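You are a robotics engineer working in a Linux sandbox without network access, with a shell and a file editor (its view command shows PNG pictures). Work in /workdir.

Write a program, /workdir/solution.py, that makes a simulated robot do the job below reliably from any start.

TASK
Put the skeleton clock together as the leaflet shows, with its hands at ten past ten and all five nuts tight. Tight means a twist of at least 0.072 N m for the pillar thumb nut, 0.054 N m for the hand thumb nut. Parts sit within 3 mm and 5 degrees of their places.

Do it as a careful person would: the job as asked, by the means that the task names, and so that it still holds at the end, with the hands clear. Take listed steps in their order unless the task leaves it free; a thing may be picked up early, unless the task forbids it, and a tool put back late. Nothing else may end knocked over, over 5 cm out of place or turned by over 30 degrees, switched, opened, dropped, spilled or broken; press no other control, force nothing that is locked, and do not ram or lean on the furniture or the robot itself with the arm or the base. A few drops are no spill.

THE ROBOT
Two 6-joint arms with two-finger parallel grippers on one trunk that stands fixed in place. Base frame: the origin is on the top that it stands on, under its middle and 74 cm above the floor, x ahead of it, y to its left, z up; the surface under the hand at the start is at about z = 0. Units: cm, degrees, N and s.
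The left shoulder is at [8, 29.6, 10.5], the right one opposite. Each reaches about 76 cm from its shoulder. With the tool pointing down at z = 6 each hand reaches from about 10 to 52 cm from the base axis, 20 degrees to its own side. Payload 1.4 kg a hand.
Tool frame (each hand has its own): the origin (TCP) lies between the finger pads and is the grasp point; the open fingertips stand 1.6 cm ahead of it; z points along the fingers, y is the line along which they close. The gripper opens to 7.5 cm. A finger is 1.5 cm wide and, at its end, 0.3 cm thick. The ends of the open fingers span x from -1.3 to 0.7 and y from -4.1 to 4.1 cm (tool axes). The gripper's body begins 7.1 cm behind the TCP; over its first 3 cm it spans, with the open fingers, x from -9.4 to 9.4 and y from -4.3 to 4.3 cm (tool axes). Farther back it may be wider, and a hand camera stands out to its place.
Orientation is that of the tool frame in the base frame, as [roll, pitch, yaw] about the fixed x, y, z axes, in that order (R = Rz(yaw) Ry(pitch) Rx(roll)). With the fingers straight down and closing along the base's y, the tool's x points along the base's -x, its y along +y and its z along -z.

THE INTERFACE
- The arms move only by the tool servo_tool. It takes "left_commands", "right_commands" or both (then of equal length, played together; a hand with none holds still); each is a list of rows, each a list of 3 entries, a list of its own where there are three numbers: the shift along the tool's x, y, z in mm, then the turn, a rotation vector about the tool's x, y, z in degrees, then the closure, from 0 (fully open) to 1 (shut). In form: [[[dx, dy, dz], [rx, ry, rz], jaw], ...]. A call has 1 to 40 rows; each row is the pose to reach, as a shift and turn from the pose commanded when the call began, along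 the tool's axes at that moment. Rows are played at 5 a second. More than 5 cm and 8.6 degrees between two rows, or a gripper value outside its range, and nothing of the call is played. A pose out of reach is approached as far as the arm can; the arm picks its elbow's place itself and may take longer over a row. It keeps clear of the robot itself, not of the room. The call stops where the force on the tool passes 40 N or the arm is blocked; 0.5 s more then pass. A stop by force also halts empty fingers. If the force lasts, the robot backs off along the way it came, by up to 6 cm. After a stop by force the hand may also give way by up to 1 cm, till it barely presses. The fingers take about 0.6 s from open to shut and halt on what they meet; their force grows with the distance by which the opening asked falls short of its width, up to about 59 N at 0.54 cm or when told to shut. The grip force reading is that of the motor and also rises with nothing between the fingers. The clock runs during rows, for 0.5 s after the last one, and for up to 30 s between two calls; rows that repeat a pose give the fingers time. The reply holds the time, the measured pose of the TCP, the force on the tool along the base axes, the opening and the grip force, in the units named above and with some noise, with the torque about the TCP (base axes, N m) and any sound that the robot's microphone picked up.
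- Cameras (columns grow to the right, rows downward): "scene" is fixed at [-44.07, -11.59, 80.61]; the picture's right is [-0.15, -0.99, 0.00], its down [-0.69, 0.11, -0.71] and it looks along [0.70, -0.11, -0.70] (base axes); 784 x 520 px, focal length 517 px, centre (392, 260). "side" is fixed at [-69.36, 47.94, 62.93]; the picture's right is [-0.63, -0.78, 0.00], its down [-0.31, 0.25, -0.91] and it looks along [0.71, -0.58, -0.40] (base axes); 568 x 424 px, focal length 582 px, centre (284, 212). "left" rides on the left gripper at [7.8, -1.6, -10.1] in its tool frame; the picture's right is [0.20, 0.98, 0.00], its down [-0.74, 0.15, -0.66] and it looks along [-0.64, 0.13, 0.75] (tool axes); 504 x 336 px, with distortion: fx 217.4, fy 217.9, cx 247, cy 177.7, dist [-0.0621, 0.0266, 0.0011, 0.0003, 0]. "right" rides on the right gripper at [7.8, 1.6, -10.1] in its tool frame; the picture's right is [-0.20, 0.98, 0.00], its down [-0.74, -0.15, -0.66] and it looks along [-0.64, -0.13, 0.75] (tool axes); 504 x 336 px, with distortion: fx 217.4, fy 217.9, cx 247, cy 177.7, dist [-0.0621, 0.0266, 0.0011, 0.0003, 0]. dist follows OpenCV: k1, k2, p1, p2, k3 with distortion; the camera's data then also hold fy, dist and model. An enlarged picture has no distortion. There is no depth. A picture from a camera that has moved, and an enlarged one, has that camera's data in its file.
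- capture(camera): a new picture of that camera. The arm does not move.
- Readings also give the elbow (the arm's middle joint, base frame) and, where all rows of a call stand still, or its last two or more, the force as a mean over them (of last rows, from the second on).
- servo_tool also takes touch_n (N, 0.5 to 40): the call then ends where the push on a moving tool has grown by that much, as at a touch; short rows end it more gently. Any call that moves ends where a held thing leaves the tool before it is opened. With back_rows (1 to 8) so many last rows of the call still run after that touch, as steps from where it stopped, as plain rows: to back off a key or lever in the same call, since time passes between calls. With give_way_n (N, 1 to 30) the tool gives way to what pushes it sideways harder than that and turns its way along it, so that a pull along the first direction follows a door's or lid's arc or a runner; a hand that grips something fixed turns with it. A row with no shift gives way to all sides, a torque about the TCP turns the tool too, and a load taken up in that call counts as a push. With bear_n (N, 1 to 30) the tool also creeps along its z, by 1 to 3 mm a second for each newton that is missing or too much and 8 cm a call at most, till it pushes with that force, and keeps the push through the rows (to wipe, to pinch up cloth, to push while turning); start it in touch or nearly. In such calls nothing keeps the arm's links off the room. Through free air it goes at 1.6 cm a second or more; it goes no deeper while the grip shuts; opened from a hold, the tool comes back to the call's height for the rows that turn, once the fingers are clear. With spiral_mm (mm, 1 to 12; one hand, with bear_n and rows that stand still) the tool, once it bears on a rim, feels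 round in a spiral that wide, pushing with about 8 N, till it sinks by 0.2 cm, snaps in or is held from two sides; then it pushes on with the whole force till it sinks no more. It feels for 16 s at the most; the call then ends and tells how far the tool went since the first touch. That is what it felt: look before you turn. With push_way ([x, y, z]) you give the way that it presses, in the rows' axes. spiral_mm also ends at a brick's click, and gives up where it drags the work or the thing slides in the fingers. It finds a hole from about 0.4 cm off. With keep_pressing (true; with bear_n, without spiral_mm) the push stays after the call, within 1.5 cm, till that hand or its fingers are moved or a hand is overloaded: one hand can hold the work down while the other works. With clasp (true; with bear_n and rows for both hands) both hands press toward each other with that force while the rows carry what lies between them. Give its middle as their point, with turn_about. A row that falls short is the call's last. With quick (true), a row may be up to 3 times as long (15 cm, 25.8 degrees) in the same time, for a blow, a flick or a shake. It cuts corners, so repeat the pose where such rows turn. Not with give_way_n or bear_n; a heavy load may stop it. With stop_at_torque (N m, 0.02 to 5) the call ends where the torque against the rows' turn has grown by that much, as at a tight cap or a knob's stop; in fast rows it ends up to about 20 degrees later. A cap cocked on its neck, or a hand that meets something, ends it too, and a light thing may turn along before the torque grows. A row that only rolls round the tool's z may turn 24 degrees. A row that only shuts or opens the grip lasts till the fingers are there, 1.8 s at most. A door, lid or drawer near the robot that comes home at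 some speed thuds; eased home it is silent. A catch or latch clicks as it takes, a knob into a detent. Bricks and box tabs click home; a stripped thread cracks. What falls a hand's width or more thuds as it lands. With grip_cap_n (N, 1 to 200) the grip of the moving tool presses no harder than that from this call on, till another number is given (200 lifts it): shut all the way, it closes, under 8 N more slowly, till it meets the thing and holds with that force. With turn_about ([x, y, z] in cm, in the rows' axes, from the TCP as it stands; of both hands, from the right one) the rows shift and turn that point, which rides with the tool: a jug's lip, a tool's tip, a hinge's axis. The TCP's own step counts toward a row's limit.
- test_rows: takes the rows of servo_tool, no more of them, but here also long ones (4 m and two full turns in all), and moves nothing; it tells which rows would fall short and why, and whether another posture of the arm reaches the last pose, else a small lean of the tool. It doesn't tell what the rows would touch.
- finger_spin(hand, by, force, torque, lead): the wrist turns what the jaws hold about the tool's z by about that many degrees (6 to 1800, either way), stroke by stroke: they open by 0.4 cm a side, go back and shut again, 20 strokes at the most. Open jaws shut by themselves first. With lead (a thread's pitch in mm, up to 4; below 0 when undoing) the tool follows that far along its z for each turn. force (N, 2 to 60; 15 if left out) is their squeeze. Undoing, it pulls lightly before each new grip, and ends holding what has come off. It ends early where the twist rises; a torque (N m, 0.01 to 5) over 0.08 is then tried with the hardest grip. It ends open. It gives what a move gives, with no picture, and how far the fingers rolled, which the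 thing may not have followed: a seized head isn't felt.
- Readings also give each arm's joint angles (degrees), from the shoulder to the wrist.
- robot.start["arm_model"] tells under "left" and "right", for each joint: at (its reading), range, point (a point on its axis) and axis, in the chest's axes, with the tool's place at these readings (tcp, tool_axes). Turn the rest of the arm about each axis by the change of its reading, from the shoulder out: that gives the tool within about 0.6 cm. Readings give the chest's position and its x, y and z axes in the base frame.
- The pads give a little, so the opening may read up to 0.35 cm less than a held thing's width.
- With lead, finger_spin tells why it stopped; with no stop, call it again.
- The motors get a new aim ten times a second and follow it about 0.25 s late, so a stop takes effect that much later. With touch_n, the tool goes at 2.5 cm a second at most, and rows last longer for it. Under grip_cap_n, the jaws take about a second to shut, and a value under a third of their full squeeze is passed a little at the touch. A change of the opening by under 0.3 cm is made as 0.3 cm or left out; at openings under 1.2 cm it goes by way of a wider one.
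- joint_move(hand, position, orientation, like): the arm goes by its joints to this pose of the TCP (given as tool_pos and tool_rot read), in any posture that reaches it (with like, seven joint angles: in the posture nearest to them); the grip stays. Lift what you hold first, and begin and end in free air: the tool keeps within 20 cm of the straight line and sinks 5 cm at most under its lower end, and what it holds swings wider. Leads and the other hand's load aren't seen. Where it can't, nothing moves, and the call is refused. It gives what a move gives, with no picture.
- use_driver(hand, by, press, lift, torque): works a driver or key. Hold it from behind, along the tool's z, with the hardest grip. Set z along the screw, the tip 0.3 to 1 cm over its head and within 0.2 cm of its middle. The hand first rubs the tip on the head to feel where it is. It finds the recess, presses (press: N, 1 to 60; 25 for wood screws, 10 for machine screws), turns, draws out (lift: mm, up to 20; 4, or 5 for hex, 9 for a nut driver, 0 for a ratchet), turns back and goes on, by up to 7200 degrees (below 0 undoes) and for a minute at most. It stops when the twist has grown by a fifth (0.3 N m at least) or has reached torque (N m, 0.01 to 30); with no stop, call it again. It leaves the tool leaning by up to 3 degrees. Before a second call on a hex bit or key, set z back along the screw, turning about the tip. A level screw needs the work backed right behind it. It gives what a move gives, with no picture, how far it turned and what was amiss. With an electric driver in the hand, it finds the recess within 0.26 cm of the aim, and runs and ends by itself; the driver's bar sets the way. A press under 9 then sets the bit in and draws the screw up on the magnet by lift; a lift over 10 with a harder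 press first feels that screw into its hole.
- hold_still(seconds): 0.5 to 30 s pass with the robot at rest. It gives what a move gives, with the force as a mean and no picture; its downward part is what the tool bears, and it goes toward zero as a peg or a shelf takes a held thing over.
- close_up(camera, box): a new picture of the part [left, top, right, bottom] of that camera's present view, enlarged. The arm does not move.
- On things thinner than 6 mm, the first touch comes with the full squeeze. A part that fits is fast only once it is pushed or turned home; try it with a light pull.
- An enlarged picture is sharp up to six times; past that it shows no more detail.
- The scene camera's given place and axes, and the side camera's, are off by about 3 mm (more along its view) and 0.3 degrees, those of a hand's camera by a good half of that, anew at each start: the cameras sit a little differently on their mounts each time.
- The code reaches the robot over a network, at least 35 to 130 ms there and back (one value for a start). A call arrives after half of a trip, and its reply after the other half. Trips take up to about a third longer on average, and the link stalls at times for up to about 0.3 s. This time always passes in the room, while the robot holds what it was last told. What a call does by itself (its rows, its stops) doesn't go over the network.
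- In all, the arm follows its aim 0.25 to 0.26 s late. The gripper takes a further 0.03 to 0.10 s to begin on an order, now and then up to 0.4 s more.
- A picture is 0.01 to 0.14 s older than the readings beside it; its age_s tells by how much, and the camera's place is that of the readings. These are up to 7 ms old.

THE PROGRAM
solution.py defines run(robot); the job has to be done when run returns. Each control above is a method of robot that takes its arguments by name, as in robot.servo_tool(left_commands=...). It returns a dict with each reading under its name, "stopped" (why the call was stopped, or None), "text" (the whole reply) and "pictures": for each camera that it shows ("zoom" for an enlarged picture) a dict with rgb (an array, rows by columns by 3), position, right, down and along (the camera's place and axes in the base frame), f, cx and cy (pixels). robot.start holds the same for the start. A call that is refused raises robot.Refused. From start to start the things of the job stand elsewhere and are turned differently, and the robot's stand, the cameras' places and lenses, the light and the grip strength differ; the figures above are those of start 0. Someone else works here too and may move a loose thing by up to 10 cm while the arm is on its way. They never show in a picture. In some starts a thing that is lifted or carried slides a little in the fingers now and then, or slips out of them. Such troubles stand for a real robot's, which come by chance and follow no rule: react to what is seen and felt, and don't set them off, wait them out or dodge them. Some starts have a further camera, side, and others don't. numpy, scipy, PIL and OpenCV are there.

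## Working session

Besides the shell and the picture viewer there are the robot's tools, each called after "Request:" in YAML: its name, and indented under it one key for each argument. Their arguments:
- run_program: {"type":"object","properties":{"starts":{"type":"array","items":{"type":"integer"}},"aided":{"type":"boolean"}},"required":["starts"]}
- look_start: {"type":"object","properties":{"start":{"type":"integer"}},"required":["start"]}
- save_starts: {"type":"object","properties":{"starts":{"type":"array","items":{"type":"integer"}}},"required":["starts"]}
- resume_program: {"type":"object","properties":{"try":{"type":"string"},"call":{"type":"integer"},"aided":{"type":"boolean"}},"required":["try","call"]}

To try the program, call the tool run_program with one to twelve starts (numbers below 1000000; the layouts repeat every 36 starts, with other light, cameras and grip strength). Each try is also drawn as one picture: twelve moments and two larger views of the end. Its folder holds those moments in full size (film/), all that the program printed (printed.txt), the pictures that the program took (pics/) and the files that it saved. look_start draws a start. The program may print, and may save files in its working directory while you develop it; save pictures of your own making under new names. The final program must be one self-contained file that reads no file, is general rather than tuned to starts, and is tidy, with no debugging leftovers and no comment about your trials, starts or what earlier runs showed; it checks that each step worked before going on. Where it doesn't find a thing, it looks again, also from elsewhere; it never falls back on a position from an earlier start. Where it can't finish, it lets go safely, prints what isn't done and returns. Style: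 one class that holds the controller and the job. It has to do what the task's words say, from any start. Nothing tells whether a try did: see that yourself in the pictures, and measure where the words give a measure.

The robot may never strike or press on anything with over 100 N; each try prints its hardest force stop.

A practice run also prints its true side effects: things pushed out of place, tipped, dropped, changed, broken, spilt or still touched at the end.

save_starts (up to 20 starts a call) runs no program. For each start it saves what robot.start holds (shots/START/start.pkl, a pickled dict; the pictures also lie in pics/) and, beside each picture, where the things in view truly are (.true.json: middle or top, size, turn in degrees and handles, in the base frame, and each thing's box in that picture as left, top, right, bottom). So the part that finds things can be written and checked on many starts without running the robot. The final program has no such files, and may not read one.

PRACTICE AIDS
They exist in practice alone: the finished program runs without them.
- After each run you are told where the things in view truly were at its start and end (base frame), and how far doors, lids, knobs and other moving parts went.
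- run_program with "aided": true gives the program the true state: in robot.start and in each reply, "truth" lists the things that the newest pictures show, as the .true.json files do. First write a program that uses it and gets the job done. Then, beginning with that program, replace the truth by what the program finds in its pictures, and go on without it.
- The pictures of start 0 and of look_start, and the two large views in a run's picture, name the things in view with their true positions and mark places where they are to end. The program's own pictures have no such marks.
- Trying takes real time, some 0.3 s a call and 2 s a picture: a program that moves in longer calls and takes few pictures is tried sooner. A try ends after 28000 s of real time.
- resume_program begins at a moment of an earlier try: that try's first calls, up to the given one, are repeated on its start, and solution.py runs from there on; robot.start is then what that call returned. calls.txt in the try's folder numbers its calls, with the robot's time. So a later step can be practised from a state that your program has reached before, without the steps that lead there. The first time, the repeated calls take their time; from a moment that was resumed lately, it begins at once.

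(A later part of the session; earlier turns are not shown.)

```bash
cd /workdir; ls; wc -l src/*.py dev/*.py; cat dev/mk.sh; cat dev/p6.py; cat dev/p7.py
```

```text
__pycache__
dev
pics
runs
shots
solution.py
src
start0
tmp
   116 src/10_geom.py
   417 src/20_vision.py
   138 src/30_shapes.py
   133 src/40_arm.py
   256 src/50_control.py
   198 src/60_look.py
   226 src/65_search.py
   143 src/70_plan.py
   337 src/80_job.py
    96 dev/base.py
    16 dev/cmp.py
    22 dev/e1.py
    42 dev/e2.py
    36 dev/e3.py
    22 dev/e4.py
    11 dev/e5.py
    15 dev/e6.py
    15 dev/e7.py
    17 dev/e8.py
    21 dev/fake.py
    67 dev/harness.py
    62 dev/lib.py
    14 dev/off.py
    25 dev/p1.py
     8 dev/p2.py
     5 dev/p3.py
    13 dev/p4.py
    22 dev/p5.py
     8 dev/p6.py
    10 dev/p7.py
    26 dev/p8.py
    15 dev/st.py
    14 dev/view.py
  2566 total
#!/bin/bash
cd /workdir; cat src/*.py dev/harness.py "$@" > solution.py; python3 -m py_compile solution.py
@guard
def run(robot):
    c=Dev(robot); c.survey(); c.keep()
    for p in c.parts: c.say(p.name,None if p.at is None else (carry(p.at,p.solid.middle),round(lean(p.at)),round(np.degrees(heading(p.at)))))
    print('missing',[p.name for p in c.parts if p.at is None])
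    for p in c.parts:
        c.fit_part(p); c.keep()
    for a in c.arms: c.park(a)
@guard
def run(robot):
    c=Dev(robot); c.limit=1900; c.survey(); c.keep()
    for p in c.parts: c.say(p.name,None if p.at is None else (carry(p.at,p.solid.middle),round(lean(p.at)),round(np.degrees(heading(p.at)))))
    print('missing',[p.name for p in c.parts if p.at is None])
    for p in c.parts:
        if 'pillar' in p.name: continue
        if p.twist: p.tight=True
        c.fit_part(p); c.keep()
    for a in c.arms: c.park(a)
```

```bash
cd /workdir; cat tmp/l2.py; cat tmp/t5.py; cat dev/harness.py
```

```text
exec(open('/workdir/dev/fake.py').read())
os.makedirs('/workdir/tmp/w',exist_ok=True); os.chdir('/workdir/tmp/w')
for s,k in [((6,11),(5,4),(4,6)),((35,11),(19,4),(4,16))][int(sys.argv[1])]:
    st=pickle.load(open(f'/workdir/shots/{s}/start.pkl','rb')); st['truth']=allth[s]; c=Dev(Fake(st)); c.say=lambda *a:None; c.cheat(); c.place_walls()
    for a in c.arms: a.read=np.radians([np.sign(a.base[1])*60,-22,5,-15,0,0])
    for p in c.parts[:k]: p.at=c.board.at@p.seat; p.seated=True
    p=c.parts[k]; spot=p.at[:3,3]*[1,1,0] if p.at is not None else np.array([40,-20,0.])
    tilts=sorted({round(lean(x)) for x in p.solid.stances(False)}); print(s,p.name,spot,tilts)
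    tilt={11:97,4:73}.get(k,90)
    for az in (0,45,180,315):
        axes=rz(np.radians(az))@ry(np.radians(tilt)); co=p.solid.corners@axes.T
        p.at=pose(spot-axes@p.solid.middle*[1,1,0]-UP*co[:,2].min(),axes); out=[]; t0=time.time()
        for n in range(5):
            m=c.plan(p,p.at); how='plan'
            if not m: m=c.turn_round(p); how='round'
            if not m: out.append('FAIL'); break
            a,h,at=m; final=np.linalg.norm(at[:3,3]-(c.board.at@p.seat)[:3,3])<.1
            out.append(f'{how} {a.name[0]} hold {lean(h@pose(axes=FLIP)):.0f} world {lean(p.at@h@pose(axes=FLIP)):.0f}->{lean(at@h@pose(axes=FLIP)):.0f} '+('seat' if final else str(at[:2,3].round())))
            p.at=at
            if final: break
        print('  ',az,round(time.time()-t0),' | '.join(out),flush=True)
exec(open('/workdir/dev/fake.py').read())
os.makedirs('/workdir/tmp/w',exist_ok=True); os.chdir('/workdir/tmp/w')
s=int(sys.argv[1])
st=pickle.load(open(f'/workdir/shots/{s}/start.pkl','rb')); st['truth']=allth[s]; c=Dev(Fake(st))
c.find_room(); c.find_peg_board(['scene'])
for a in c.arms: c.park(a)
for a in c.arms: c.calibrate(a); c.park(a)
n=[0]; old=c.scan
def scan(*a):
    n[0]+=1
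    if n[0]>2: raise KeyError
    return old(*a)
c.scan=scan
try: c.search(c.parts)
except KeyError: pass
c.cheat(); c.place_walls()
def find(view,solid,at,spread,*a): return at,spread/4+loose(.01,tilt=.1),.9
for p in c.parts: p.sure=True
c.find=find; st0=c.stroke
def stroke(a,*k):
    a.band*=0; a.landing=None; st0(a,*k)
c.stroke=stroke; c.recognise=lambda *a:[]
for p in c.parts[:7]:
    c.robot.grip=p.width
    c.keep()
    if p.twist:
        for k in range(2):
            try: c.advance(p)
            except Trouble as e: print('T',e); c.recover()
    else: c.fit_part(p)
p=c.parts[10]; c.robot.grip=p.width; a,h,at=c.plan(p,p.at); c.make_way(a); c.pick(a,p,h); c.recover()
try: c.find_board_again()
except Trouble as e: print(e)

import pickle, os, time, traceback
np.set_printoptions(precision=2, suppress=True, linewidth=200)
NAMES = {'barrel':'mainspring barrel','large wheel':'large clock wheel','copper wheel':'copper clock wheel','anchor':'clock anchor','escape wheel':'escape wheel','front plate':'clock front plate','minute wheel':'minute wheel','cannon pinion':'cannon pinion','hour wheel':'hour wheel','dial':'clock dial','hour hand':'hour hand','minute hand':'minute hand','hand nut':'hand thumb nut'}
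LOG = open('log.txt', 'w') if os.path.basename(os.getcwd()) != 'workdir' else None
def guard(f):
    def run(robot):
        try: f(robot); print('done')
        except Exception as e:
            traceback.print_exc(file=LOG); LOG.flush(); print('FAILED', repr(e), [l.name + ':' + str(l.lineno) for l in traceback.extract_tb(e.__traceback__)[-3:]])
    return run
class Dev(ClockMaker):
    calls = 0; shots = 0; limit = 3000
    def call(self, control, **a):
        self.calls += 1
        if self.reply['time'] > self.limit or os.path.exists('/workdir/STOP'): raise TimeoutError
        r = super().call(control, **a)
        if control == 'close_up': self.shots += 1
        elif r['stopped'] or 'short' in r['text'] or control not in ('servo_tool', 'joint_move') or 'sound' in r['text'] or 'click' in r['text']: print('   !!', self.calls, control, r['stopped'], '|', ' '.join(l for l in r['text'].split('\n') if not l.startswith(('left_', 'right_', 'chest')))[:600], file=LOG)
        return r
    def say(self, *a): print(f"[{self.calls} t{self.reply['time']:.0f} c{time.process_time():.0f}]", *[round(float(x), 2) if isinstance(x, (float, np.floating)) else x for x in a], flush=True, file=LOG)
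    def note(self, name, view, solid, at, found, step):
        self.say('  see', name, np.array(found, float), step * [1, 1, 1, 57, 57, 57])
        k = 1.5; im = cv2.resize(view.rgb, None, fx=k, fy=k, interpolation=cv2.INTER_CUBIC)
        for (u, v) in (visible_edges(view, solid, at)[1] + .5) * k - .5: cv2.circle(im, (int(u * 16), int(v * 16)), 12, (255, 0, 255), -1, cv2.LINE_AA, 4)
        os.makedirs('o', exist_ok=True); cv2.imwrite(f'o/{self.calls:04d}.jpg', im[:, :, ::-1])
        pickle.dump(dict(name=name, shot=self.shots, frame=view.frame, told=view.told, at=at, found=found, joints=[a.joints for a in self.arms], reads=[a.read for a in self.arms], widths=[a.width for a in self.arms], truth=self.reply.get('truth'), f=view.f, centre=view.centre, png=cv2.imencode('.png', view.rgb)[1]), open(f'o/{self.calls:04d}.pkl', 'wb'))
    def blob(self, view, points):
        self.say('  blob', points.mean(0)[:2], len(points))
        os.makedirs('b', exist_ok=True)
        pickle.dump(dict(name=None, points=points, frame=view.frame, at=None, found=0, f=view.f, centre=view.centre, peg=self.peg_board.at, hidden=[((b.centres, b.radii) if isinstance(b, Balls) else [b.tubes, b.blocks], at) for b, at in view.hidden], png=cv2.imencode('.png', view.rgb)[1]), open(f'b/{self.calls:04d}.pkl', 'wb'))
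    def quad(self, view, arm):
        os.makedirs('q', exist_ok=True)
        pickle.dump(dict(frame=view.frame, f=view.f, centre=view.centre, arm=arm.name, reads=[a.read for a in self.arms], widths=[a.width for a in self.arms], ats=[t.at for t in self.things], png=cv2.imencode('.png', view.rgb)[1]), open(f'q/{self.calls:04d}.pkl', 'wb'))
    def keep(self):
        d = {k: v for k, v in self.__dict__.items() if not callable(v) and k not in ('robot', 'reply', 'lenses', 'arms', 'things', 'parts', 'board', 'leaflet', 'peg_board', 'aimed', 'shunned')}
        d['T'] = [{k: v for k, v in t.__dict__.items() if k in ('at', 'spread', 'seated', 'tight', 'near', 'sure')} for t in self.things]
        d['A'] = [{**a.__dict__, 'held': a.held and self.things.index(a.held)} for a in self.arms]
        d['start'] = self.start
        pickle.dump(d, open(f'state_{self.calls}.pkl', 'wb')); self.say('KEEP', self.calls)
    @classmethod
    def resume(cls, robot, f):
        d = pickle.load(open(f, 'rb')); fake = type('R', (), dict(start=d['start']))
        c = cls(fake); c.robot, c.reply = robot, robot.start
        for t, s in zip(c.things, d.pop('T')): t.__dict__.update(s)
        for a, s in zip(c.arms, d.pop('A')): a.__dict__.update(s); a.held = a.held and c.things[a.held]
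        c.__dict__.update(d); return c
    def __init__(self, robot):
        super().__init__(robot); self.start = robot.start
    def cheat(self):
        th = list(self.start['truth']); allth = pickle.load(open('/workdir/tmp/allth.pkl', 'rb'))
        s = min(allth, key=lambda k: sum(np.linalg.norm(np.subtract(t['centre'], [u['centre'] for u in allth[k] if u['name'] == t['name']] or [[99] * 3]), axis=1).min() for t in th))
        th = list(allth[s]); self.leaflet.at = pickle.load(open('/workdir/tmp/leaf.pkl', 'rb'))[s]
        if LOG:
            for u in (60, 230, 400):
                for v in (110, 270):
                    for t in self.call('close_up', camera='scene', box=[u, v, u + 260, v + 172]).get('truth', []):
                        if 'nut' in t['name'] and not any(o['name'] == t['name'] and o['centre'] == t['centre'] for o in th): th.append(t)
        def tp(t, mid=(0, 0)):
            R = rz(np.radians(t['yaw'])); return pose(np.array([*t['centre'][:2], t['foot_top_z'][0]]) - R @ [*mid, 0], R)
        self.board.at = tp([t for t in th if t['name'] == 'clock backboard'][0])
        for p in self.parts:
            m = [t for t in th if t['name'] == NAMES.get(p.name, 'pillar thumb nut')]
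            if m:
                th.remove(m[0]); p.at = tp(m[0], {'anchor': (.55, 0), 'hour hand': (0, 1.45), 'minute hand': (0, 2.35)}.get(p.name, (0, 0))); p.spread = loose(.3, .1, .5, 3 * p.keyed)
        L = self.leaflet.at; self.walls = np.array([[*-L[:3, 1], L[:3, 1] @ L[:3, 3] + 11]])
        self.say('layout', s, 'missing', [p.name for p in self.parts if p.at is None])
```

```bash
cd /workdir; (timeout 500 python3 tmp/l2.py 0 > tmp/l2_0.txt 2>&1 &) ; (timeout 500 python3 tmp/l2.py 1 > tmp/l2_1.txt 2>&1 &); cat src/10_geom.py src/30_shapes.py src/40_arm.py src/50_control.py
```

```text
from itertools import islice

import cv2
import numpy as np
from scipy.linalg import block_diag
from scipy.spatial import ConvexHull
from scipy.spatial.distance import cdist
from scipy.spatial.transform import Rotation

UP = np.array([0.0, 0.0, 1.0])


# ---------------------------------------------------------------- rigid motions (cm, radians)

def unit(v):
    v = np.asarray(v, float)
    return v / max(np.linalg.norm(v), 1e-12)


def spin(vector):
    return cv2.Rodrigues(np.asarray(vector, float))[0]


def turn_of(matrix):
    return Rotation.from_matrix(matrix[:3, :3]).as_rotvec()


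def about(axis, angle):
    """The turn about a coordinate axis; an array of angles gives an array of turns."""
    i, j = (axis + 1) % 3, (axis + 2) % 3
    turn = np.zeros(np.shape(angle) + (3, 3))
    turn[..., axis, axis] = 1
    turn[..., i, i] = turn[..., j, j] = np.cos(angle)
    turn[..., j, i], turn[..., i, j] = np.sin(angle), -np.sin(angle)
    return turn


def rx(angle):
    return about(0, angle)


def ry(angle):
    return about(1, angle)


def rz(angle):
    return about(2, angle)


def pose(place=(0, 0, 0), axes=np.eye(3)):
    t = np.zeros(np.broadcast_shapes(np.shape(place)[:-1], axes.shape[:-2]) + (4, 4))
    t[..., :3, :3], t[..., :3, 3], t[..., 3, 3] = axes, place, 1
    return t


def inverse(t):
    return np.linalg.inv(t)


def carry(t, points):
    moved = np.asarray(points, float) @ np.swapaxes(t[..., :3, :3], -1, -2)
    return moved + (t[..., None, :3, 3] if t.ndim > 2 and np.ndim(points) > 1 else t[..., :3, 3])


def shifted(t, by):
    return pose(t[..., :3, 3] + by, t[..., :3, :3])


def nudged(t, step):
    """The pose shifted by step[:3] and turned about its own origin by step[3:], in outer axes."""
    return pose(t[:3, 3] + step[:3], spin(step[3:]) @ t[:3, :3])


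def gap(a, b):
    """The step that nudges pose a into pose b."""
    return np.concatenate([b[:3, 3] - a[:3, 3], turn_of(b[:3, :3] @ a[:3, :3].T)])


def swing(a, b):
    """The least turn that takes direction a to direction b."""
    axis = np.cross(a, b)
    return spin(unit(axis) * np.arctan2(np.linalg.norm(axis), np.dot(a, b)))


def wrap(a):
    return (a + np.pi) % (2 * np.pi) - np.pi


def heading(t):
    flat = swing(t[:3, 2], UP) @ t[:3, 0]
    return np.arctan2(flat[1], flat[0])


def lean(t):
    return np.degrees(np.arccos(np.clip(t[2, 2], -1, 1)))


def lattice(x0, x1, y0, y1, step):
    return np.array([(x, y, 0.0) for x in np.arange(x0, x1, step) for y in np.arange(y0, y1, step)])


def skew(v):
    return np.array([[0, -v[2], v[1]], [v[2], 0, -v[0]], [-v[1], v[0], 0]])


def loose(across, height=None, tilt=0.0, turn=None):
    """A pose covariance from deviations in cm and degrees."""
    height, turn = across if height is None else height, tilt if turn is None else turn
    return np.diag(np.maximum([across, across, height, *np.radians([tilt, tilt, turn])], 1e-4) ** 2)


def passed_on(spread, pivot, at):
    """The covariance of pose `at`, given that of a frame `pivot` (in its own axes) to which it is tied."""
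    link = np.kron(np.eye(2), pivot[:3, :3])
    link[:3, 3:] = -skew(at[:3, 3] - pivot[:3, 3]) @ pivot[:3, :3]
    return link @ spread @ link.T


# ---------------------------------------------------------------- the kit and its surroundings

def tube(bottom, top, radius, stuff, edges, bore=0.0, at=(0.0, 0.0)):
    return (*at, bottom, top, radius, bore, stuff, edges)


def mirrored(half):
    return list(half) + [(-x, y) for x, y in reversed(half)]


def wheel(level, radius, inner, stuff, height, pinion):
    """A spoked wheel with a pinion on a steel tube that ends in a hub."""
    return Solid([tube(0, level, 0.49, "steel", "bs"), tube(pinion, pinion + 0.55, 0.66, "steel", "TB"),
                  tube(level, level + 0.18, radius, stuff, "TBh", inner),
                  tube(level - 0.05, height, 0.6, "steel", "tsh", 0.24)])


def clock_hand(collar, bore, neck, spade, tip):
    """A collar with a blade along y; neck, spade and tip are (half width, y) of the blade."""
    return Solid([tube(0, 0.8, collar, "black", "tbsh", bore)],
                 [slab(mirrored([(0.19, collar - 0.05), neck]), 0, 0.08, "black"),
                  slab(mirrored([neck, spade, tip]), 0, 0.08, "black")])


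def thumb_nut(radius, height, stuff):
    return Solid([tube(0.07, height - 0.08, radius - 0.015, stuff, "TBs"), tube(0, height, radius - 0.08, stuff, "th", 0.28)])


PILLARS = [(-6.2, -4.2), (6.2, -4.2), (5.0, 4.2), (-5.0, 4.2)]
PINS = {"barrel": (-3.23, -0.79), "copper": (2.72, 1.31), "anchor": (-1.70, 3.33), "escape": (0.90, 3.33)}
DIAL_PINS = [(-4.4, -1.4), (4.4, -1.4), (0.0, 4.3)]
MINUTE_PIN = (1.96, -1.4)
WASHER, PILLAR_TOP, PIN_TOP, STUD_TOP, ARBOR_TOP = 2.6, 7.1, 5.2, 8.3, 12.7

BOARD = Solid(
    [tube(2.45, PILLAR_TOP, 0.42, "brass", "tbs", at=p) for p in PILLARS]
    + [tube(PILLAR_TOP, STUD_TOP - 0.05, 0.21, "steel", "Tbs", at=p) for p in PILLARS]
    + [tube(2.45, WASHER, 0.51, "steel", "t", at=p) for p in [(0, 0), *PINS.values()]]
    + [tube(WASHER, PIN_TOP - 0.05, 0.2, "steel", "Tbs", at=p) for p in PINS.values()]
    + [tube(WASHER, ARBOR_TOP, 0.2, "steel", "Tbs")],
    [slab(mirrored([(6.97, -7.42), (8.92, -5.47), (8.92, 5.47), (6.97, 7.42)]), 0.4, 2.1, "wood", "TB"),
     slab(mirrored([(7.2, -5.2), (7.2, -2.0), (5.8, 5.4)]), 2.1, 2.45, "brass"),
     bar(-1.71, 1.71, -6.8, -5.77, 2.1, 2.15, "brass")])

BARREL = Solid([tube(0, 0.33, 2.77, "brass", "TB"), tube(0.33, 1.72, 2.29, "brass", "Tbs"),
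                tube(1.72, 2.8, 0.6, "brass", "tbsh", 0.24)])
LARGE_WHEEL = wheel(2.12, 2.46, 1.97, "brass", 3.5, 0.0)
COPPER_WHEEL = wheel(2.62, 2.16, 1.67, "copper", 3.8, 2.0)
ESCAPE_WHEEL = wheel(3.12, 1.47, 1.07, "steel", 4.3, 2.5)
ANCHOR = Solid(
    [tube(0, 3.05, 0.49, "steel", "bs"), tube(3.05, 4.3, 0.6, "steel", "tsh", 0.24)],
    [slab([(x, side * y) for x, y in outline], 3.11, 3.35, "blue", "tb") for side in (1, -1) for outline in
     ([(0.25, 0.6), (1.09, 1.64), (1.3, 1.31), (0.45, 0.27)], [(1.09, 1.64), (1.5, 1.64), (1.65, 1.25), (1.3, 1.31)])])
PLATE = Solid(
    [tube(0.3, 1.22, 0.69, "brass", "tbsh", 0.27), tube(0.3, 1.22, 0.44, "brass", "tbs", at=MINUTE_PIN),
     tube(1.22, 2.26, 0.2, "steel", "Ts", at=MINUTE_PIN)]
    + [tube(0.3, 1.17, 0.2, "steel", "Tbs", at=p) for p in DIAL_PINS]
    + [tube(0.29, 0.3, 0.3, "hole", "t", at=p) for p in PILLARS],
    [bar(-6.9, 6.9, -4.9, -3.5, 0.05, 0.29, "brass", "tB"), bar(-5.7, 5.7, 3.5, 4.9, 0.05, 0.29, "brass", "tB"),
     bar(-0.8, 0.8, -3.5, 3.5, 0.05, 0.29, "brass", "tB")]
    + [bar(side * x0, side * x1, y0, y1, 0.05, 0.29, "brass", "tB") for side in (1, -1)
       for x0, x1, y0, y1 in ((5.0, 5.7, -3.5, 3.5), (0.8, 5.0, -2.0, -0.8))])
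CANNON = Solid([tube(0, 0.4, 0.73, "steel", "TB"), tube(0.4, 2.7, 0.43, "steel", "tbsh", 0.25)])
MINUTE_WHEEL = Solid([tube(0, 0.2, 1.79, "brass", "TBh", 1.265), tube(0, 1.3, 0.67, "steel", "Tsh", 0.24)])
HOUR_WHEEL = Solid([tube(0, 0.2, 1.86, "brass", "TBh", 1.36), tube(0, 1.4, 0.84, "brass", "tbs"),
                    tube(1.4, 2.2, 0.64, "brass", "Tsh", 0.45)])
DIAL = Solid([tube(1.7, 2.48, 5.78, "brass", "Tbs", 3.4), tube(2.48, 2.5, 5.68, "paper", "th", 3.46)]
             + [tube(0, 1.7, 0.52, "brass", "bs", at=p) for p in DIAL_PINS],
             [block(bar(4, 5, 0, 1, 2, 2.4, "brass")[0], "brass",
                    [(rz(a) @ (5.25, y, 2.5), rz(a) @ (5.6, y, 2.5), 1.0) for a in np.arange(12) * np.pi / 6 for y in (-0.04, 0.04)])])
BOARD_WITH_DIAL = Solid(BOARD.tubes + [(x, y, lo + PILLAR_TOP + 0.22, hi + PILLAR_TOP + 0.22, *rest)
                                       for x, y, lo, hi, *rest in DIAL.tubes[:2]], BOARD.blocks)
HOUR_HAND = clock_hand(0.94, 0.67, (0.14, 2.59), (0.43, 2.91), (0.06, 3.89))
MINUTE_HAND = clock_hand(0.69, 0.24, (0.12, 3.72), (0.25, 4.0), (0.03, 5.41))
PILLAR_NUT = thumb_nut(0.8, 0.9, "brass")
HAND_NUT = thumb_nut(0.65, 1.0, "steel")

BOARD_FACE = np.array([(-8.5, -7, 2.1), (8.5, -7, 2.1), (8.5, 7, 2.1), (-8.5, 7, 2.1)])
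PEG_FACE = np.array([(-11.5, -10.8, 1), (11.5, -10.8, 1), (11.5, 10.8, 1), (-11.5, 10.8, 1)])
LEAFLET_FACE = np.array([(-21.2, -9.65, 0.25), (21.2, -9.65, 0.25), (21.2, 5.5, 26.2), (-21.2, 5.5, 26.2)])
LEAFLET = Solid([], [block([*LEAFLET_FACE, *(LEAFLET_FACE + (0, 0.3, -0.2))], "paper",
                           [(LEAFLET_FACE[i - 1], LEAFLET_FACE[i], 1.0) for i in range(4)]),
                     block([(x, y, z) for x in (-20, 20) for y, z in ((-9, 0), (10, 0), (5.6, 25))], "paper")])
PEG_BOARD = Solid([tube(1.0, 1.8, 0.15, "steel", "Ts", at=(7.6 * i, 7.2 * j)) for i in (-1, 0, 1) for j in (-1, 0, 1)],
                  [bar(-11.5, 11.5, -10.8, 10.8, 0, 1.0, "wood", "tB")])
REST_OF_BENCH = Solid([], [bar(-150, -72, -42, 12, 0, 8, "other"), bar(-150, -80, -10, 12, 0, 27, "other")])
ARM_BASE = Solid([tube(0, 20, 5.3, "robot", "")], [bar(-4, 4, -10.2, 10.2, 0, 0.6, "robot", "")])
CAMERA_POST = Balls(np.array([(0, 0, 1.0), (-11, 0, 66), *np.linspace((0, 0, 3), (-16, 0, 54), 20),
                              *np.linspace((-16, 0, 57), (-16, 0, 70), 5)]), np.array([6.5, 6] + [2.8] * 25))


class Thing:
    """A shape and the belief about where it is."""

    def __init__(self, name, solid):
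        self.name, self.solid = name, solid
        self.at, self.spread, self.sure = None, None, True


class Part(Thing):
    """A part of the kit.

    `seat` is its place on the backboard, and `gates` are the heights above that at which it meets a
    pin or pipe. `hold` is the width where it is gripped and the lowest height for the fingertips.
    `bearing` is the turn about its pin that it needs, if any; `twist` is what makes a nut tight.
    """

    def __init__(self, name, solid, place, level, tops, hold, bearing=None, twist=None):
        super().__init__(name, solid)
        self.seat = pose((*place, level), rz(np.radians(bearing or 0.0)))
        self.gates, (self.width, self.low) = [top - level for top in tops], hold
        self.keyed, self.twist = bearing is not None, twist
        self.seated, self.tight, self.near, self.likeness, self.fumbles = False, False, None, 1.0, 0
        self.points = solid.outline(np.array([30.0, 0, 30]), 1.0)[0]


def kit():
    """The parts in the leaflet's order."""
    plate, bush = PILLAR_TOP + 0.3, PILLAR_TOP + 1.22
    return [
        Part("barrel", BARREL, PINS["barrel"], WASHER, [PIN_TOP], (1.2, 1.8)),
        Part("large wheel", LARGE_WHEEL, (0, 0), WASHER, [ARBOR_TOP], (1.2, 2.35)),
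        Part("copper wheel", COPPER_WHEEL, PINS["copper"], WASHER, [PIN_TOP], (1.2, 2.85)),
        Part("anchor", ANCHOR, PINS["anchor"], WASHER, [PIN_TOP], (1.2, 3.35), bearing=0),
        Part("escape wheel", ESCAPE_WHEEL, PINS["escape"], WASHER, [PIN_TOP], (1.2, 3.35)),
        Part("front plate", PLATE, (0, 0), PILLAR_TOP, [ARBOR_TOP, STUD_TOP], (1.4, 0.3), bearing=0),
        *[Part(f"pillar nut {i + 1}", PILLAR_NUT, place, plate, [STUD_TOP], (1.6, 0.05), twist=0.072)
          for i, place in enumerate(PILLARS)],
        Part("minute wheel", MINUTE_WHEEL, MINUTE_PIN, bush, [PILLAR_TOP + 2.4], (1.2, 0.25)),
        Part("cannon pinion", CANNON, (0, 0), bush, [ARBOR_TOP], (0.86, 1.5)),
        Part("hour wheel", HOUR_WHEEL, (0, 0), bush + 0.5, [ARBOR_TOP, bush + 2.7], (1.7, 0.4)),
        Part("dial", DIAL, (0, 0), plate, [PILLAR_TOP + 1.3], (2.4, 1.4), bearing=0),
        Part("hour hand", HOUR_HAND, (0, 0), bush + 1.9, [ARBOR_TOP, bush + 2.7], (1.9, 0.05), bearing=55),
        Part("minute hand", MINUTE_HAND, (0, 0), bush + 2.7, [ARBOR_TOP], (1.4, 0.05), bearing=-60),
        Part("hand nut", HAND_NUT, (0, 0), bush + 3.5, [ARBOR_TOP], (1.3, 0.05), twist=0.054),
    ]


# ---------------------------------------------------------------- the arms

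FLIP = np.diag([-1.0, 1.0, -1.0])
UPPER_ARM, FOREARM, WRIST, REACH = 26.4, np.array([24.5, 0, 6.0]), 7.4, np.array([-4.4, 0, -16.625])
LOWEST, HIGHEST = np.radians([[-145, -86, -74, -170, -86, -116], [145, 116, 83, -3.5, 86, 116]])
TIP = 1.55


def fingers(width):
    """Both fingers at that opening, in the tool's frame."""
    blocks = []
    for side in (1, -1):
        tip, knee, root = [[(x, side * (width / 2 + y), z) for x, y in ((0.66, inner), (0.66, outer), (far, outer), (far, inner))]
                           for z, inner, outer, far in ((1.46, 0, 0.26, -0.54), (-1.18, 0.08, 0.73, -2.85), (-5.6, 0.38, 2.57, -6.86))]
        blocks.append(block(tip + knee, "robot", [(tip[1], knee[1], 1), (tip[3], knee[3], 1), (tip[0], tip[3], 1), (tip[0], tip[1], 1)]))
        blocks.append(block(knee + root, "robot", [(knee[1], root[1], 1), (knee[3], np.add(knee[3], root[3]) / 2, 1)]))
    return Solid([], blocks)


def gripper_balls(width, camera):
    """Spheres (x, y, z, radius) that fill the gripper, in the tool's frame."""
    balls = [(-4.4, 0, -12, 3.2), (-4.4, 0, -16.5, 3.2), (8.5, camera[1], -11.5, 2.0),
             (5, camera[1], -12.5, 1.3), (1.5, camera[1], -12.5, 1.3)]
    for x in (-8.3, -5.7, -3.1, -0.6):
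        balls += [(x, y, -8.5, 1.6) for y in (-3, 0, 3)] + [(x, side * (width / 2 + 1.2), -6.6, 1.5) for side in (1, 0, -1)]
    for z in (1.45, 1.0, 0.5, 0.0, -0.6, -1.2, -1.9, -2.7, -3.6, -4.7):
        r = np.interp(-z, [-1.45, 1.2, 5.6], [0.15, 0.37, 1.25])
        far = np.interp(-z, [-1.6, 3.8, 5.6], [-0.6, -5.5, -9.5]) + r
        balls += [(x, side * (width / 2 + r), z, r) for side in (1, -1) for x in (0.66 - r, (0.66 - r + far) / 2, far)]
    return np.array(balls)


def pinch(low, pitch, yaw, side=0.0, deep=1.0):
    """Tool poses that take hold of an upright axis, with the lowest corner of the fingertips at that height.

    In a `deep` hold, pitched fingers have the axis run through that corner rather than between the corners.
    """
    across = 0.06 + 0.5 * deep * np.clip(pitch / 0.9, -1, 1)
    height = low + np.abs((np.where(pitch > 0, 0.66, -0.54) - across) * np.sin(pitch))
    tips = pose(np.multiply.outer(height, UP), rz(yaw) @ ry(-pitch) @ FLIP)
    return tips @ pose(np.stack(np.broadcast_arrays(-across, side, -TIP), -1))


def side_pinch(height, pitch, yaw):
    """Tool poses that take an upright axis from its side at that height, the fingertips a little past it."""
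    past = 0.33 - 0.45 * abs(np.cos(pitch))
    return pose(UP * height, rz(yaw) @ ry(-pitch) @ FLIP) @ pose((-0.06, 0, past - TIP))


class Arm:
    """One arm's geometry and state. Joint angles are true ones, unless they are called read or aimed."""

    def __init__(self, name, start):
        self.name = name
        self.base = np.array(start["arm_model"][name]["point"][0]) * [1, 1, 0] + np.array(start["chest position"]) * UP
        self.offset, self.shift, self.stand = np.zeros(6), np.zeros(6), np.eye(4)
        self.mount = inverse(told_pose(start, name)) @ View(start["pictures"][name]).told
        self.band = np.radians([[0.25, 0.9, 0.7, 0.7, 0.6, 0.65], [0.25, 1.15, 1.3, 0.6, 0.6, 0.65]])
        self.read = self.aim = self.mark = self.solve(told_pose(start, name))
        self.way = np.ones(6)
        self.width = self.opening = min(start[name + "_width"], 7.5)
< truncated lines 318-380 >
...n ((end, elbow), (elbow, shoulder))
                          for share in np.arange(5) / 5], -2)
        return (np.concatenate([carry(tool, grip[:, :3]), wrist, limbs], -2),
                np.concatenate([grip[:, 3], [3.5, 3.7, 4, 4], [4.5] * 5, [6, 5.5, 4.5, 4.5, 4.5]]))


def told_pose(reply, name):
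    return pose(reply[name + "_tool_pos"], Rotation.from_euler("xyz", reply[name + "_tool_rot"], degrees=True).as_matrix())


# ---------------------------------------------------------------- the controller and the job

PITCHES = np.radians([-58, -51, -44, -35, -25, -12, 0, 8, 16, 24, 32, 39, 44, 48, 51, 58, 65])
YAWS = np.radians(np.arange(0, 360, 15))
SWINGS = np.radians([0, -5, 5, -10, 10])
PLAY = np.radians(0.17)
FLOOR = 5.0
GLARE = 0.06  # bright edges make a held part look this much nearer than it is


class Trouble(Exception):
    """A step did not work out."""


class ClockMaker:
    def __init__(self, robot):
        self.robot, self.reply = robot, robot.start
        self.random = np.random.default_rng(0)
        self.arms = [Arm(name, robot.start) for name in ("left", "right")]
        self.lenses = {name: View(picture) for name, picture in robot.start["pictures"].items()}
        self.board = Thing("backboard", BOARD)
        self.leaflet = Thing("leaflet", LEAFLET)
        self.peg_board = Thing("peg board", PEG_BOARD)
        self.parts = kit()
        self.things = [self.board, self.leaflet, self.peg_board, *self.parts]
        self.walls, self.aimed, self.shunned = np.zeros((0, 4)), [], []
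        own = block_diag(np.diag(np.radians([1.8, 1.5, 1.5, 3, 2.5, 3]) ** 2), loose(0.17, tilt=0.2), loose(0.3, tilt=0.25))
        shared = block_diag(np.zeros((12, 12)), loose(1.1, 0.6, 1.0, 2.0))
        self.doubt = block_diag(np.block([[own + shared, shared], [shared, own + shared]]), loose(0.02, tilt=0.02))

    # ------------------------------------------------------------ joint control

    def call(self, control, **arguments):
        reply = getattr(self.robot, control)(**arguments)
        self.reply = {**self.reply, **reply}
        for arm in self.arms:
            if arm.name + "_tool_pos" in reply:
                arm.read, arm.width = arm.solve(arm.stand @ told_pose(reply, arm.name)), reply[arm.name + "_width"]
            if arm.held:
                arm.held.at = arm.tool @ arm.grasp
        return reply

    def take_aim(self, arm):
        """Make the commanded pose a known one: the one the arm is in."""
        told, aim = self.reply, arm.read
        self.call("joint_move", hand=arm.name, position=list(told[arm.name + "_tool_pos"]),
                  orientation=list(told[arm.name + "_tool_rot"]))
        arm.aim = arm.mark = aim

    def play(self, arm, aims, **options):
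        """Command these read joint angles one row after another; True unless the robot stopped."""
        rows = [arm.aim]
        for aim in aims:
            step = gap(arm.place(rows[-1]), arm.place(aim))
            count = int(max(np.linalg.norm(step[:3]) / 4.6, np.degrees(np.linalg.norm(step[3:])) / 8.0)) + 1
            rows += list(np.linspace(rows[-1], aim, count + 1)[1:])
        for first in range(1, len(rows), 40):
            steps = inverse(arm.place(arm.aim)) @ arm.place(np.array(rows[first:first + 40]))
            commands = [[(10 * s[:3, 3]).tolist(), np.degrees(turn_of(s)).tolist(), 1 - arm.opening / 7.5] for s in steps]
            reply = self.call("servo_tool", **{arm.name + "_commands": commands}, **options)
            arm.aim = rows[first + len(steps) - 1]
            halted = reply["stopped"] or "short" in reply["text"]
            if halted:
                self.take_aim(arm)
            if arm.held and arm.width < arm.held.width - 0.55:
                part, arm.held = arm.held, None
                self.lose(part, "slipped out of the fingers")
            if halted:
                return False
        return True

    def follow(self, arm, path, **options):
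        """Pass one set of joint angles a row, each joint's aim ahead of it by what its friction takes."""
        aims = []
        for read in np.array(path) - arm.offset:
            gain = (read - arm.mark) * arm.way
            turned = gain < -np.radians(0.08)
            arm.way, arm.mark = np.where(turned, -arm.way, arm.way), np.where(turned | (gain > 0), read, arm.mark)
            aims.append(read + np.where(arm.way > 0, arm.band[0], -arm.band[1]))
        arm.goal, arm.landing = arm.place(path[-1]), None
        return self.play(arm, np.clip(aims + aims[-1:], LOWEST - 0.025, HIGHEST + 0.025), **options)

    def paced(self, arm, route, pace):
        """Rows along the route of joint angles, about `pace` cm apart, easing in and out."""
        route = np.array(route)
        tools = arm.place(route)
        lengths = [max(np.linalg.norm(g[:3]), 28 * np.linalg.norm(g[3:]), 20 * np.abs(b - a).max(), 1e-6)
                   for g, a, b in zip(map(gap, tools, tools[1:]), route, route[1:])]
        marks = np.concatenate([[0], np.cumsum(lengths)])
        count = int(marks[-1] / pace) + 3
        speeds = np.minimum(np.minimum(np.arange(1, count + 1) / 3, np.arange(count, 0, -1) / 3), 1)
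        places = np.cumsum(speeds) / speeds.sum() * marks[-1]
        return list(np.stack([np.interp(places, marks, joint) for joint in route.T], 1))

    def line(self, arm, start, goal):
        """Joint angles along the straight way between two tool poses, as far as the arm reaches."""
        step = gap(start, goal)
        shares = np.linspace(0, 1, int(np.linalg.norm(step[:3]) / 0.5) + 2)
        route = arm.solve(np.array([nudged(start, share * step) for share in shares]))
        return route[:max(np.argmin([*(arm.slack(route) > -1.0), False]), 1)]

    def glide(self, arm, goal, pace=0.5, **options):
        """Go on in a straight line from the last goal."""
        return self.follow(arm, self.paced(arm, np.repeat(self.line(arm, arm.goal, goal), 2, 0), pace), **options)

    def stroke(self, arm, goal, rise=2.5):
        """Come down to the pose with every joint turning one way, so that friction holds each back repeatably."""
        if arm.landing is not None:
            short = np.clip((arm.landing - arm.read) * arm.way, -0.012, 0.012)
            arm.band = np.clip(arm.band + 0.8 * short * [arm.way > 0, arm.way < 0], -0.005, 0.04)
        route = self.line(arm, goal, shifted(goal, UP * rise))[::-1]
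        if len(route) < 3:
            return self.glide(arm, goal)
        way = np.where(route[-1] - route[-3] > -2e-4, 1, -1)
        extra = -way * np.maximum(np.radians([0.8, 1.1, 1.1, 1.4, 1.4, 1.4]) - way * (route[-1] - route[0]), 0)
        top = route[0] + extra
        rows = self.paced(arm, [arm.joints, top], 1.5) + [top]
        for left, aside in zip((0.97, 0.84, 0.68, 0.52, 0.36, 0.24, 0.12, 0), (0.9, 0.6, 0.3, 0.1, 0, 0, 0, 0)):
            rows.append([np.interp(1 - left, np.linspace(0, 1, len(route)), joint) for joint in route.T] + aside * extra)
        arm.mark = arm.read
        if not self.follow(arm, rows):
            raise Trouble("the arm was stopped on its way down")
        arm.landing = route[-1] - arm.offset

    def set_jaws(self, arm, opening, **options):
        """Open or shut the fingers, with the joints' aims in the middle of their friction so that none creeps."""
        arm.opening = min(opening, 7.5)
        self.play(arm, [arm.read + (arm.band[0] - arm.band[1]) / 2] * (2 if opening else 4), **options)

    def grip(self, arm, part, force):
        """Shut the fingers; True if they press on something as wide as the part."""
        self.set_jaws(arm, 0.0, grip_cap_n=force)
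        if self.reply[arm.name + "_finger_force"] < force / 2:
            self.set_jaws(arm, 0.0)
        self.say("width", arm.width, self.reply[arm.name + "_finger_force"])
        return -0.45 < arm.width - part.width < 0.3

    # ------------------------------------------------------------ keeping clear

    def bodies(self, skip=()):
        """Shape and pose of the known things and of the robot, but for those in `skip`."""
        found = [(thing.solid, thing.at) for thing in self.things if thing.at is not None and thing not in skip]
        found += [(REST_OF_BENCH, self.leaflet.at)] * (self.leaflet.at is not None)
        found += [(Balls(*arm.balls(arm.joints, arm.width)), np.eye(4)) for arm in self.arms if arm not in skip]
        return found + [(ARM_BASE, pose(arm.base * [1, 1, 0])) for arm in self.arms] + [(CAMERA_POST, np.eye(4))]

    def clearance(self, arm, joints, width, floor=0.0, skip=(), laden=False):
        """For each set of joint angles, the least gap between the arm and anything else, up to 4 cm."""
        centres, radii = arm.balls(joints, width)
        own = np.linalg.norm(centres[:, :5, None] - centres[:, None, -5:], axis=3) - radii[:5, None] - radii[-5:]
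        if laden and arm.held:
            load = carry(arm.place(joints) @ arm.grasp, arm.held.points)
            centres, radii = np.concatenate([load, centres], 1), np.concatenate([np.zeros(load.shape[1]), radii])
        radii = np.broadcast_to(radii, centres.shape[:2])
        room = np.minimum(centres[..., 2] - radii - floor, (centres @ self.walls[:, :3].T + self.walls[:, 3]).min(2, initial=99) - radii)
        low, high = centres.min((0, 1)) - 12, centres.max((0, 1)) + 12
        for body, at in self.bodies([arm, arm.held, *skip]):
            middle = carry(at, body.middle)
            if np.linalg.norm(np.clip(middle, low, high) - middle) < body.radius:
                near = ((centres - middle) ** 2).sum(2) < (radii + body.radius + 6.5) ** 2
                near[:, -10:] &= body is not ARM_BASE
                wary = 0.4 if body is CAMERA_POST or body is ARM_BASE else 2.5 * isinstance(body, Balls)
                if near.any():
                    room[near] = np.minimum(room[near], body.distance(carry(inverse(at), centres[near])) - radii[near] - wary)
        return np.min([room.min(1), own.min((1, 2)), np.minimum(self.keep_out(arm, joints, width) + 1.8, 4.0)], 0)

    def keep_out(self, arm, joints, width):
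        """How far the hand, placed as the arm's readings have it, stays out of the room that the robot keeps round its fixed parts."""
        centres, radii = arm.balls(joints - arm.offset, width)
        big = np.flatnonzero((radii[:-10] > 0.5) | (radii[:-10] < 0.16))
        points = carry(inverse(arm.stand), centres[:, big]).reshape(-1, 3)
        room = np.min([CAMERA_POST.distance(points) - 1.5, *(ARM_BASE.distance(points - a.base * [1, 1, 0]) - 2 for a in self.arms)], 0)
        return (room.reshape(len(joints), -1) - radii[big]).min(1)

    def route(self, arm, goal, margin):
        """Joint angles that lead to the goal clear of everything (two trees grown toward each other)."""
        ends = np.array([arm.joints, goal])
        width = max(arm.width, arm.opening)
        spare = self.clearance(arm, ends, width, FLOOR, laden=True) - 0.25
        scale = np.array([40, 40, 35, 25, 20, 10.0])

        def free(a, b):
            way = np.linspace(a, b, int(np.linalg.norm((b - a) * scale) / 1.5) + 2)
            away = np.linalg.norm((way[:, None] - ends) * scale, axis=2)
            need = np.minimum((spare + 0.12 * away).min(1), margin)
            return all((self.clearance(arm, way[part], width, FLOOR, laden=True) > need[part]).all()
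                       for part in (slice(2, None, 5), slice(None)) if len(way[part]))

        trees, path = [[(ends[0], None)], [(ends[1], None)]], list(ends) if free(*ends) else None
        for turn in range(1500):
            if path:
                break
            near = ends[0] + self.random.uniform() * (ends[1] - ends[0]) if turn % 3 else ends[turn % 2]
            sample = near + self.random.normal(size=6) * np.array([0.3, 0.3, 0.3, 0.35, 0.25, 0.3]) * self.random.uniform(0.2, 1 + turn / 150)
            sample = np.clip(sample, LOWEST + arm.offset + 0.02, HIGHEST + arm.offset - 0.02)
            joined = []
            for tree in trees:
                node = min(tree, key=lambda n: np.linalg.norm((n[0] - sample) * scale))
                if free(node[0], sample):
                    tree.append((sample, node))
                    joined.append(tree[-1])
            if len(joined) == 2:
                halves = [[], []]
                for half, node in zip(halves, joined):
                    while node:
                        half.append(node[0])
                        node = node[1]
                path = halves[0][::-1] + halves[1][1:]
        if not path:
            raise Trouble("no free way for the arm")
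        for _ in range(12 * (len(path) > 2)):
            i, j = sorted(self.random.choice(len(path) - 1, 2))
            a, b = (path[k] + self.random.uniform() * (path[k + 1] - path[k]) for k in (i, j))
            if i < j and free(a, b):
                path = path[:i + 1] + [a, b] + path[j + 1:]
        return path

    def travel(self, arm, goal, margin=2.0):
        """Go round everything to these joint angles; if stopped, back off and take a wider way."""
        for wider in (0, 1.0, 1.8):
            rows = self.paced(arm, self.route(arm, goal, min(margin + wider, 3.9)), 2.2 if arm.held else 3.2)
            arm.mark = arm.read
            if self.follow(arm, rows):
                return
            passed = np.abs(np.array(rows) - arm.joints).max(1).argmin()
            arm.mark = arm.read
            self.follow(arm, self.paced(arm, [arm.joints, *rows[max(passed - 3, 0):passed + 1][::-1]], 2.0))
        raise Trouble("the arm was stopped on its way")

    def get_to(self, arm, goal, margin=2.0):
        """Clear the way and go to these joint angles; False if the arm doesn't get there."""
        try:
            self.make_way(arm, goal)
            self.travel(arm, goal, margin)
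        except Trouble as trouble:
            self.say("TROUBLE on the way", trouble)
            return False
        return True

    def park(self, arm, goals=()):
        """Fold the arm up, turned outward as far as there is room, and clear of the other arm's next joint angles."""
        side, other = np.sign(arm.base[1]), self.arms[1 - self.arms.index(arm)]
        poses = np.radians([[side * yaw, upper, 5, -15, 0, 0] for yaw in (60, 45, 80, 30, 100, 15, 0, -15, -40) for upper in (-22, -35)])
        merit = self.clearance(arm, poses, arm.width, FLOOR) - 0.02 * np.arange(len(poses))
        centres, radii = arm.balls(poses, arm.width)
        for goal in goals:
            room = Balls(*other.balls(goal, other.width)).distance(centres.reshape(-1, 3)).reshape(centres.shape[:2]) - radii
            merit = np.minimum(merit, room.min(1) / 2.5)
        goal = poses[np.argmax(merit + 0.5 * (np.abs(poses - arm.joints).max(1) < 0.1))]
        if np.abs(goal - arm.joints).max() > 0.1:
            self.travel(arm, goal, 3.0)

    def make_way(self, arm, *goals):
        self.park(self.arms[1 - self.arms.index(arm)], goals)
```

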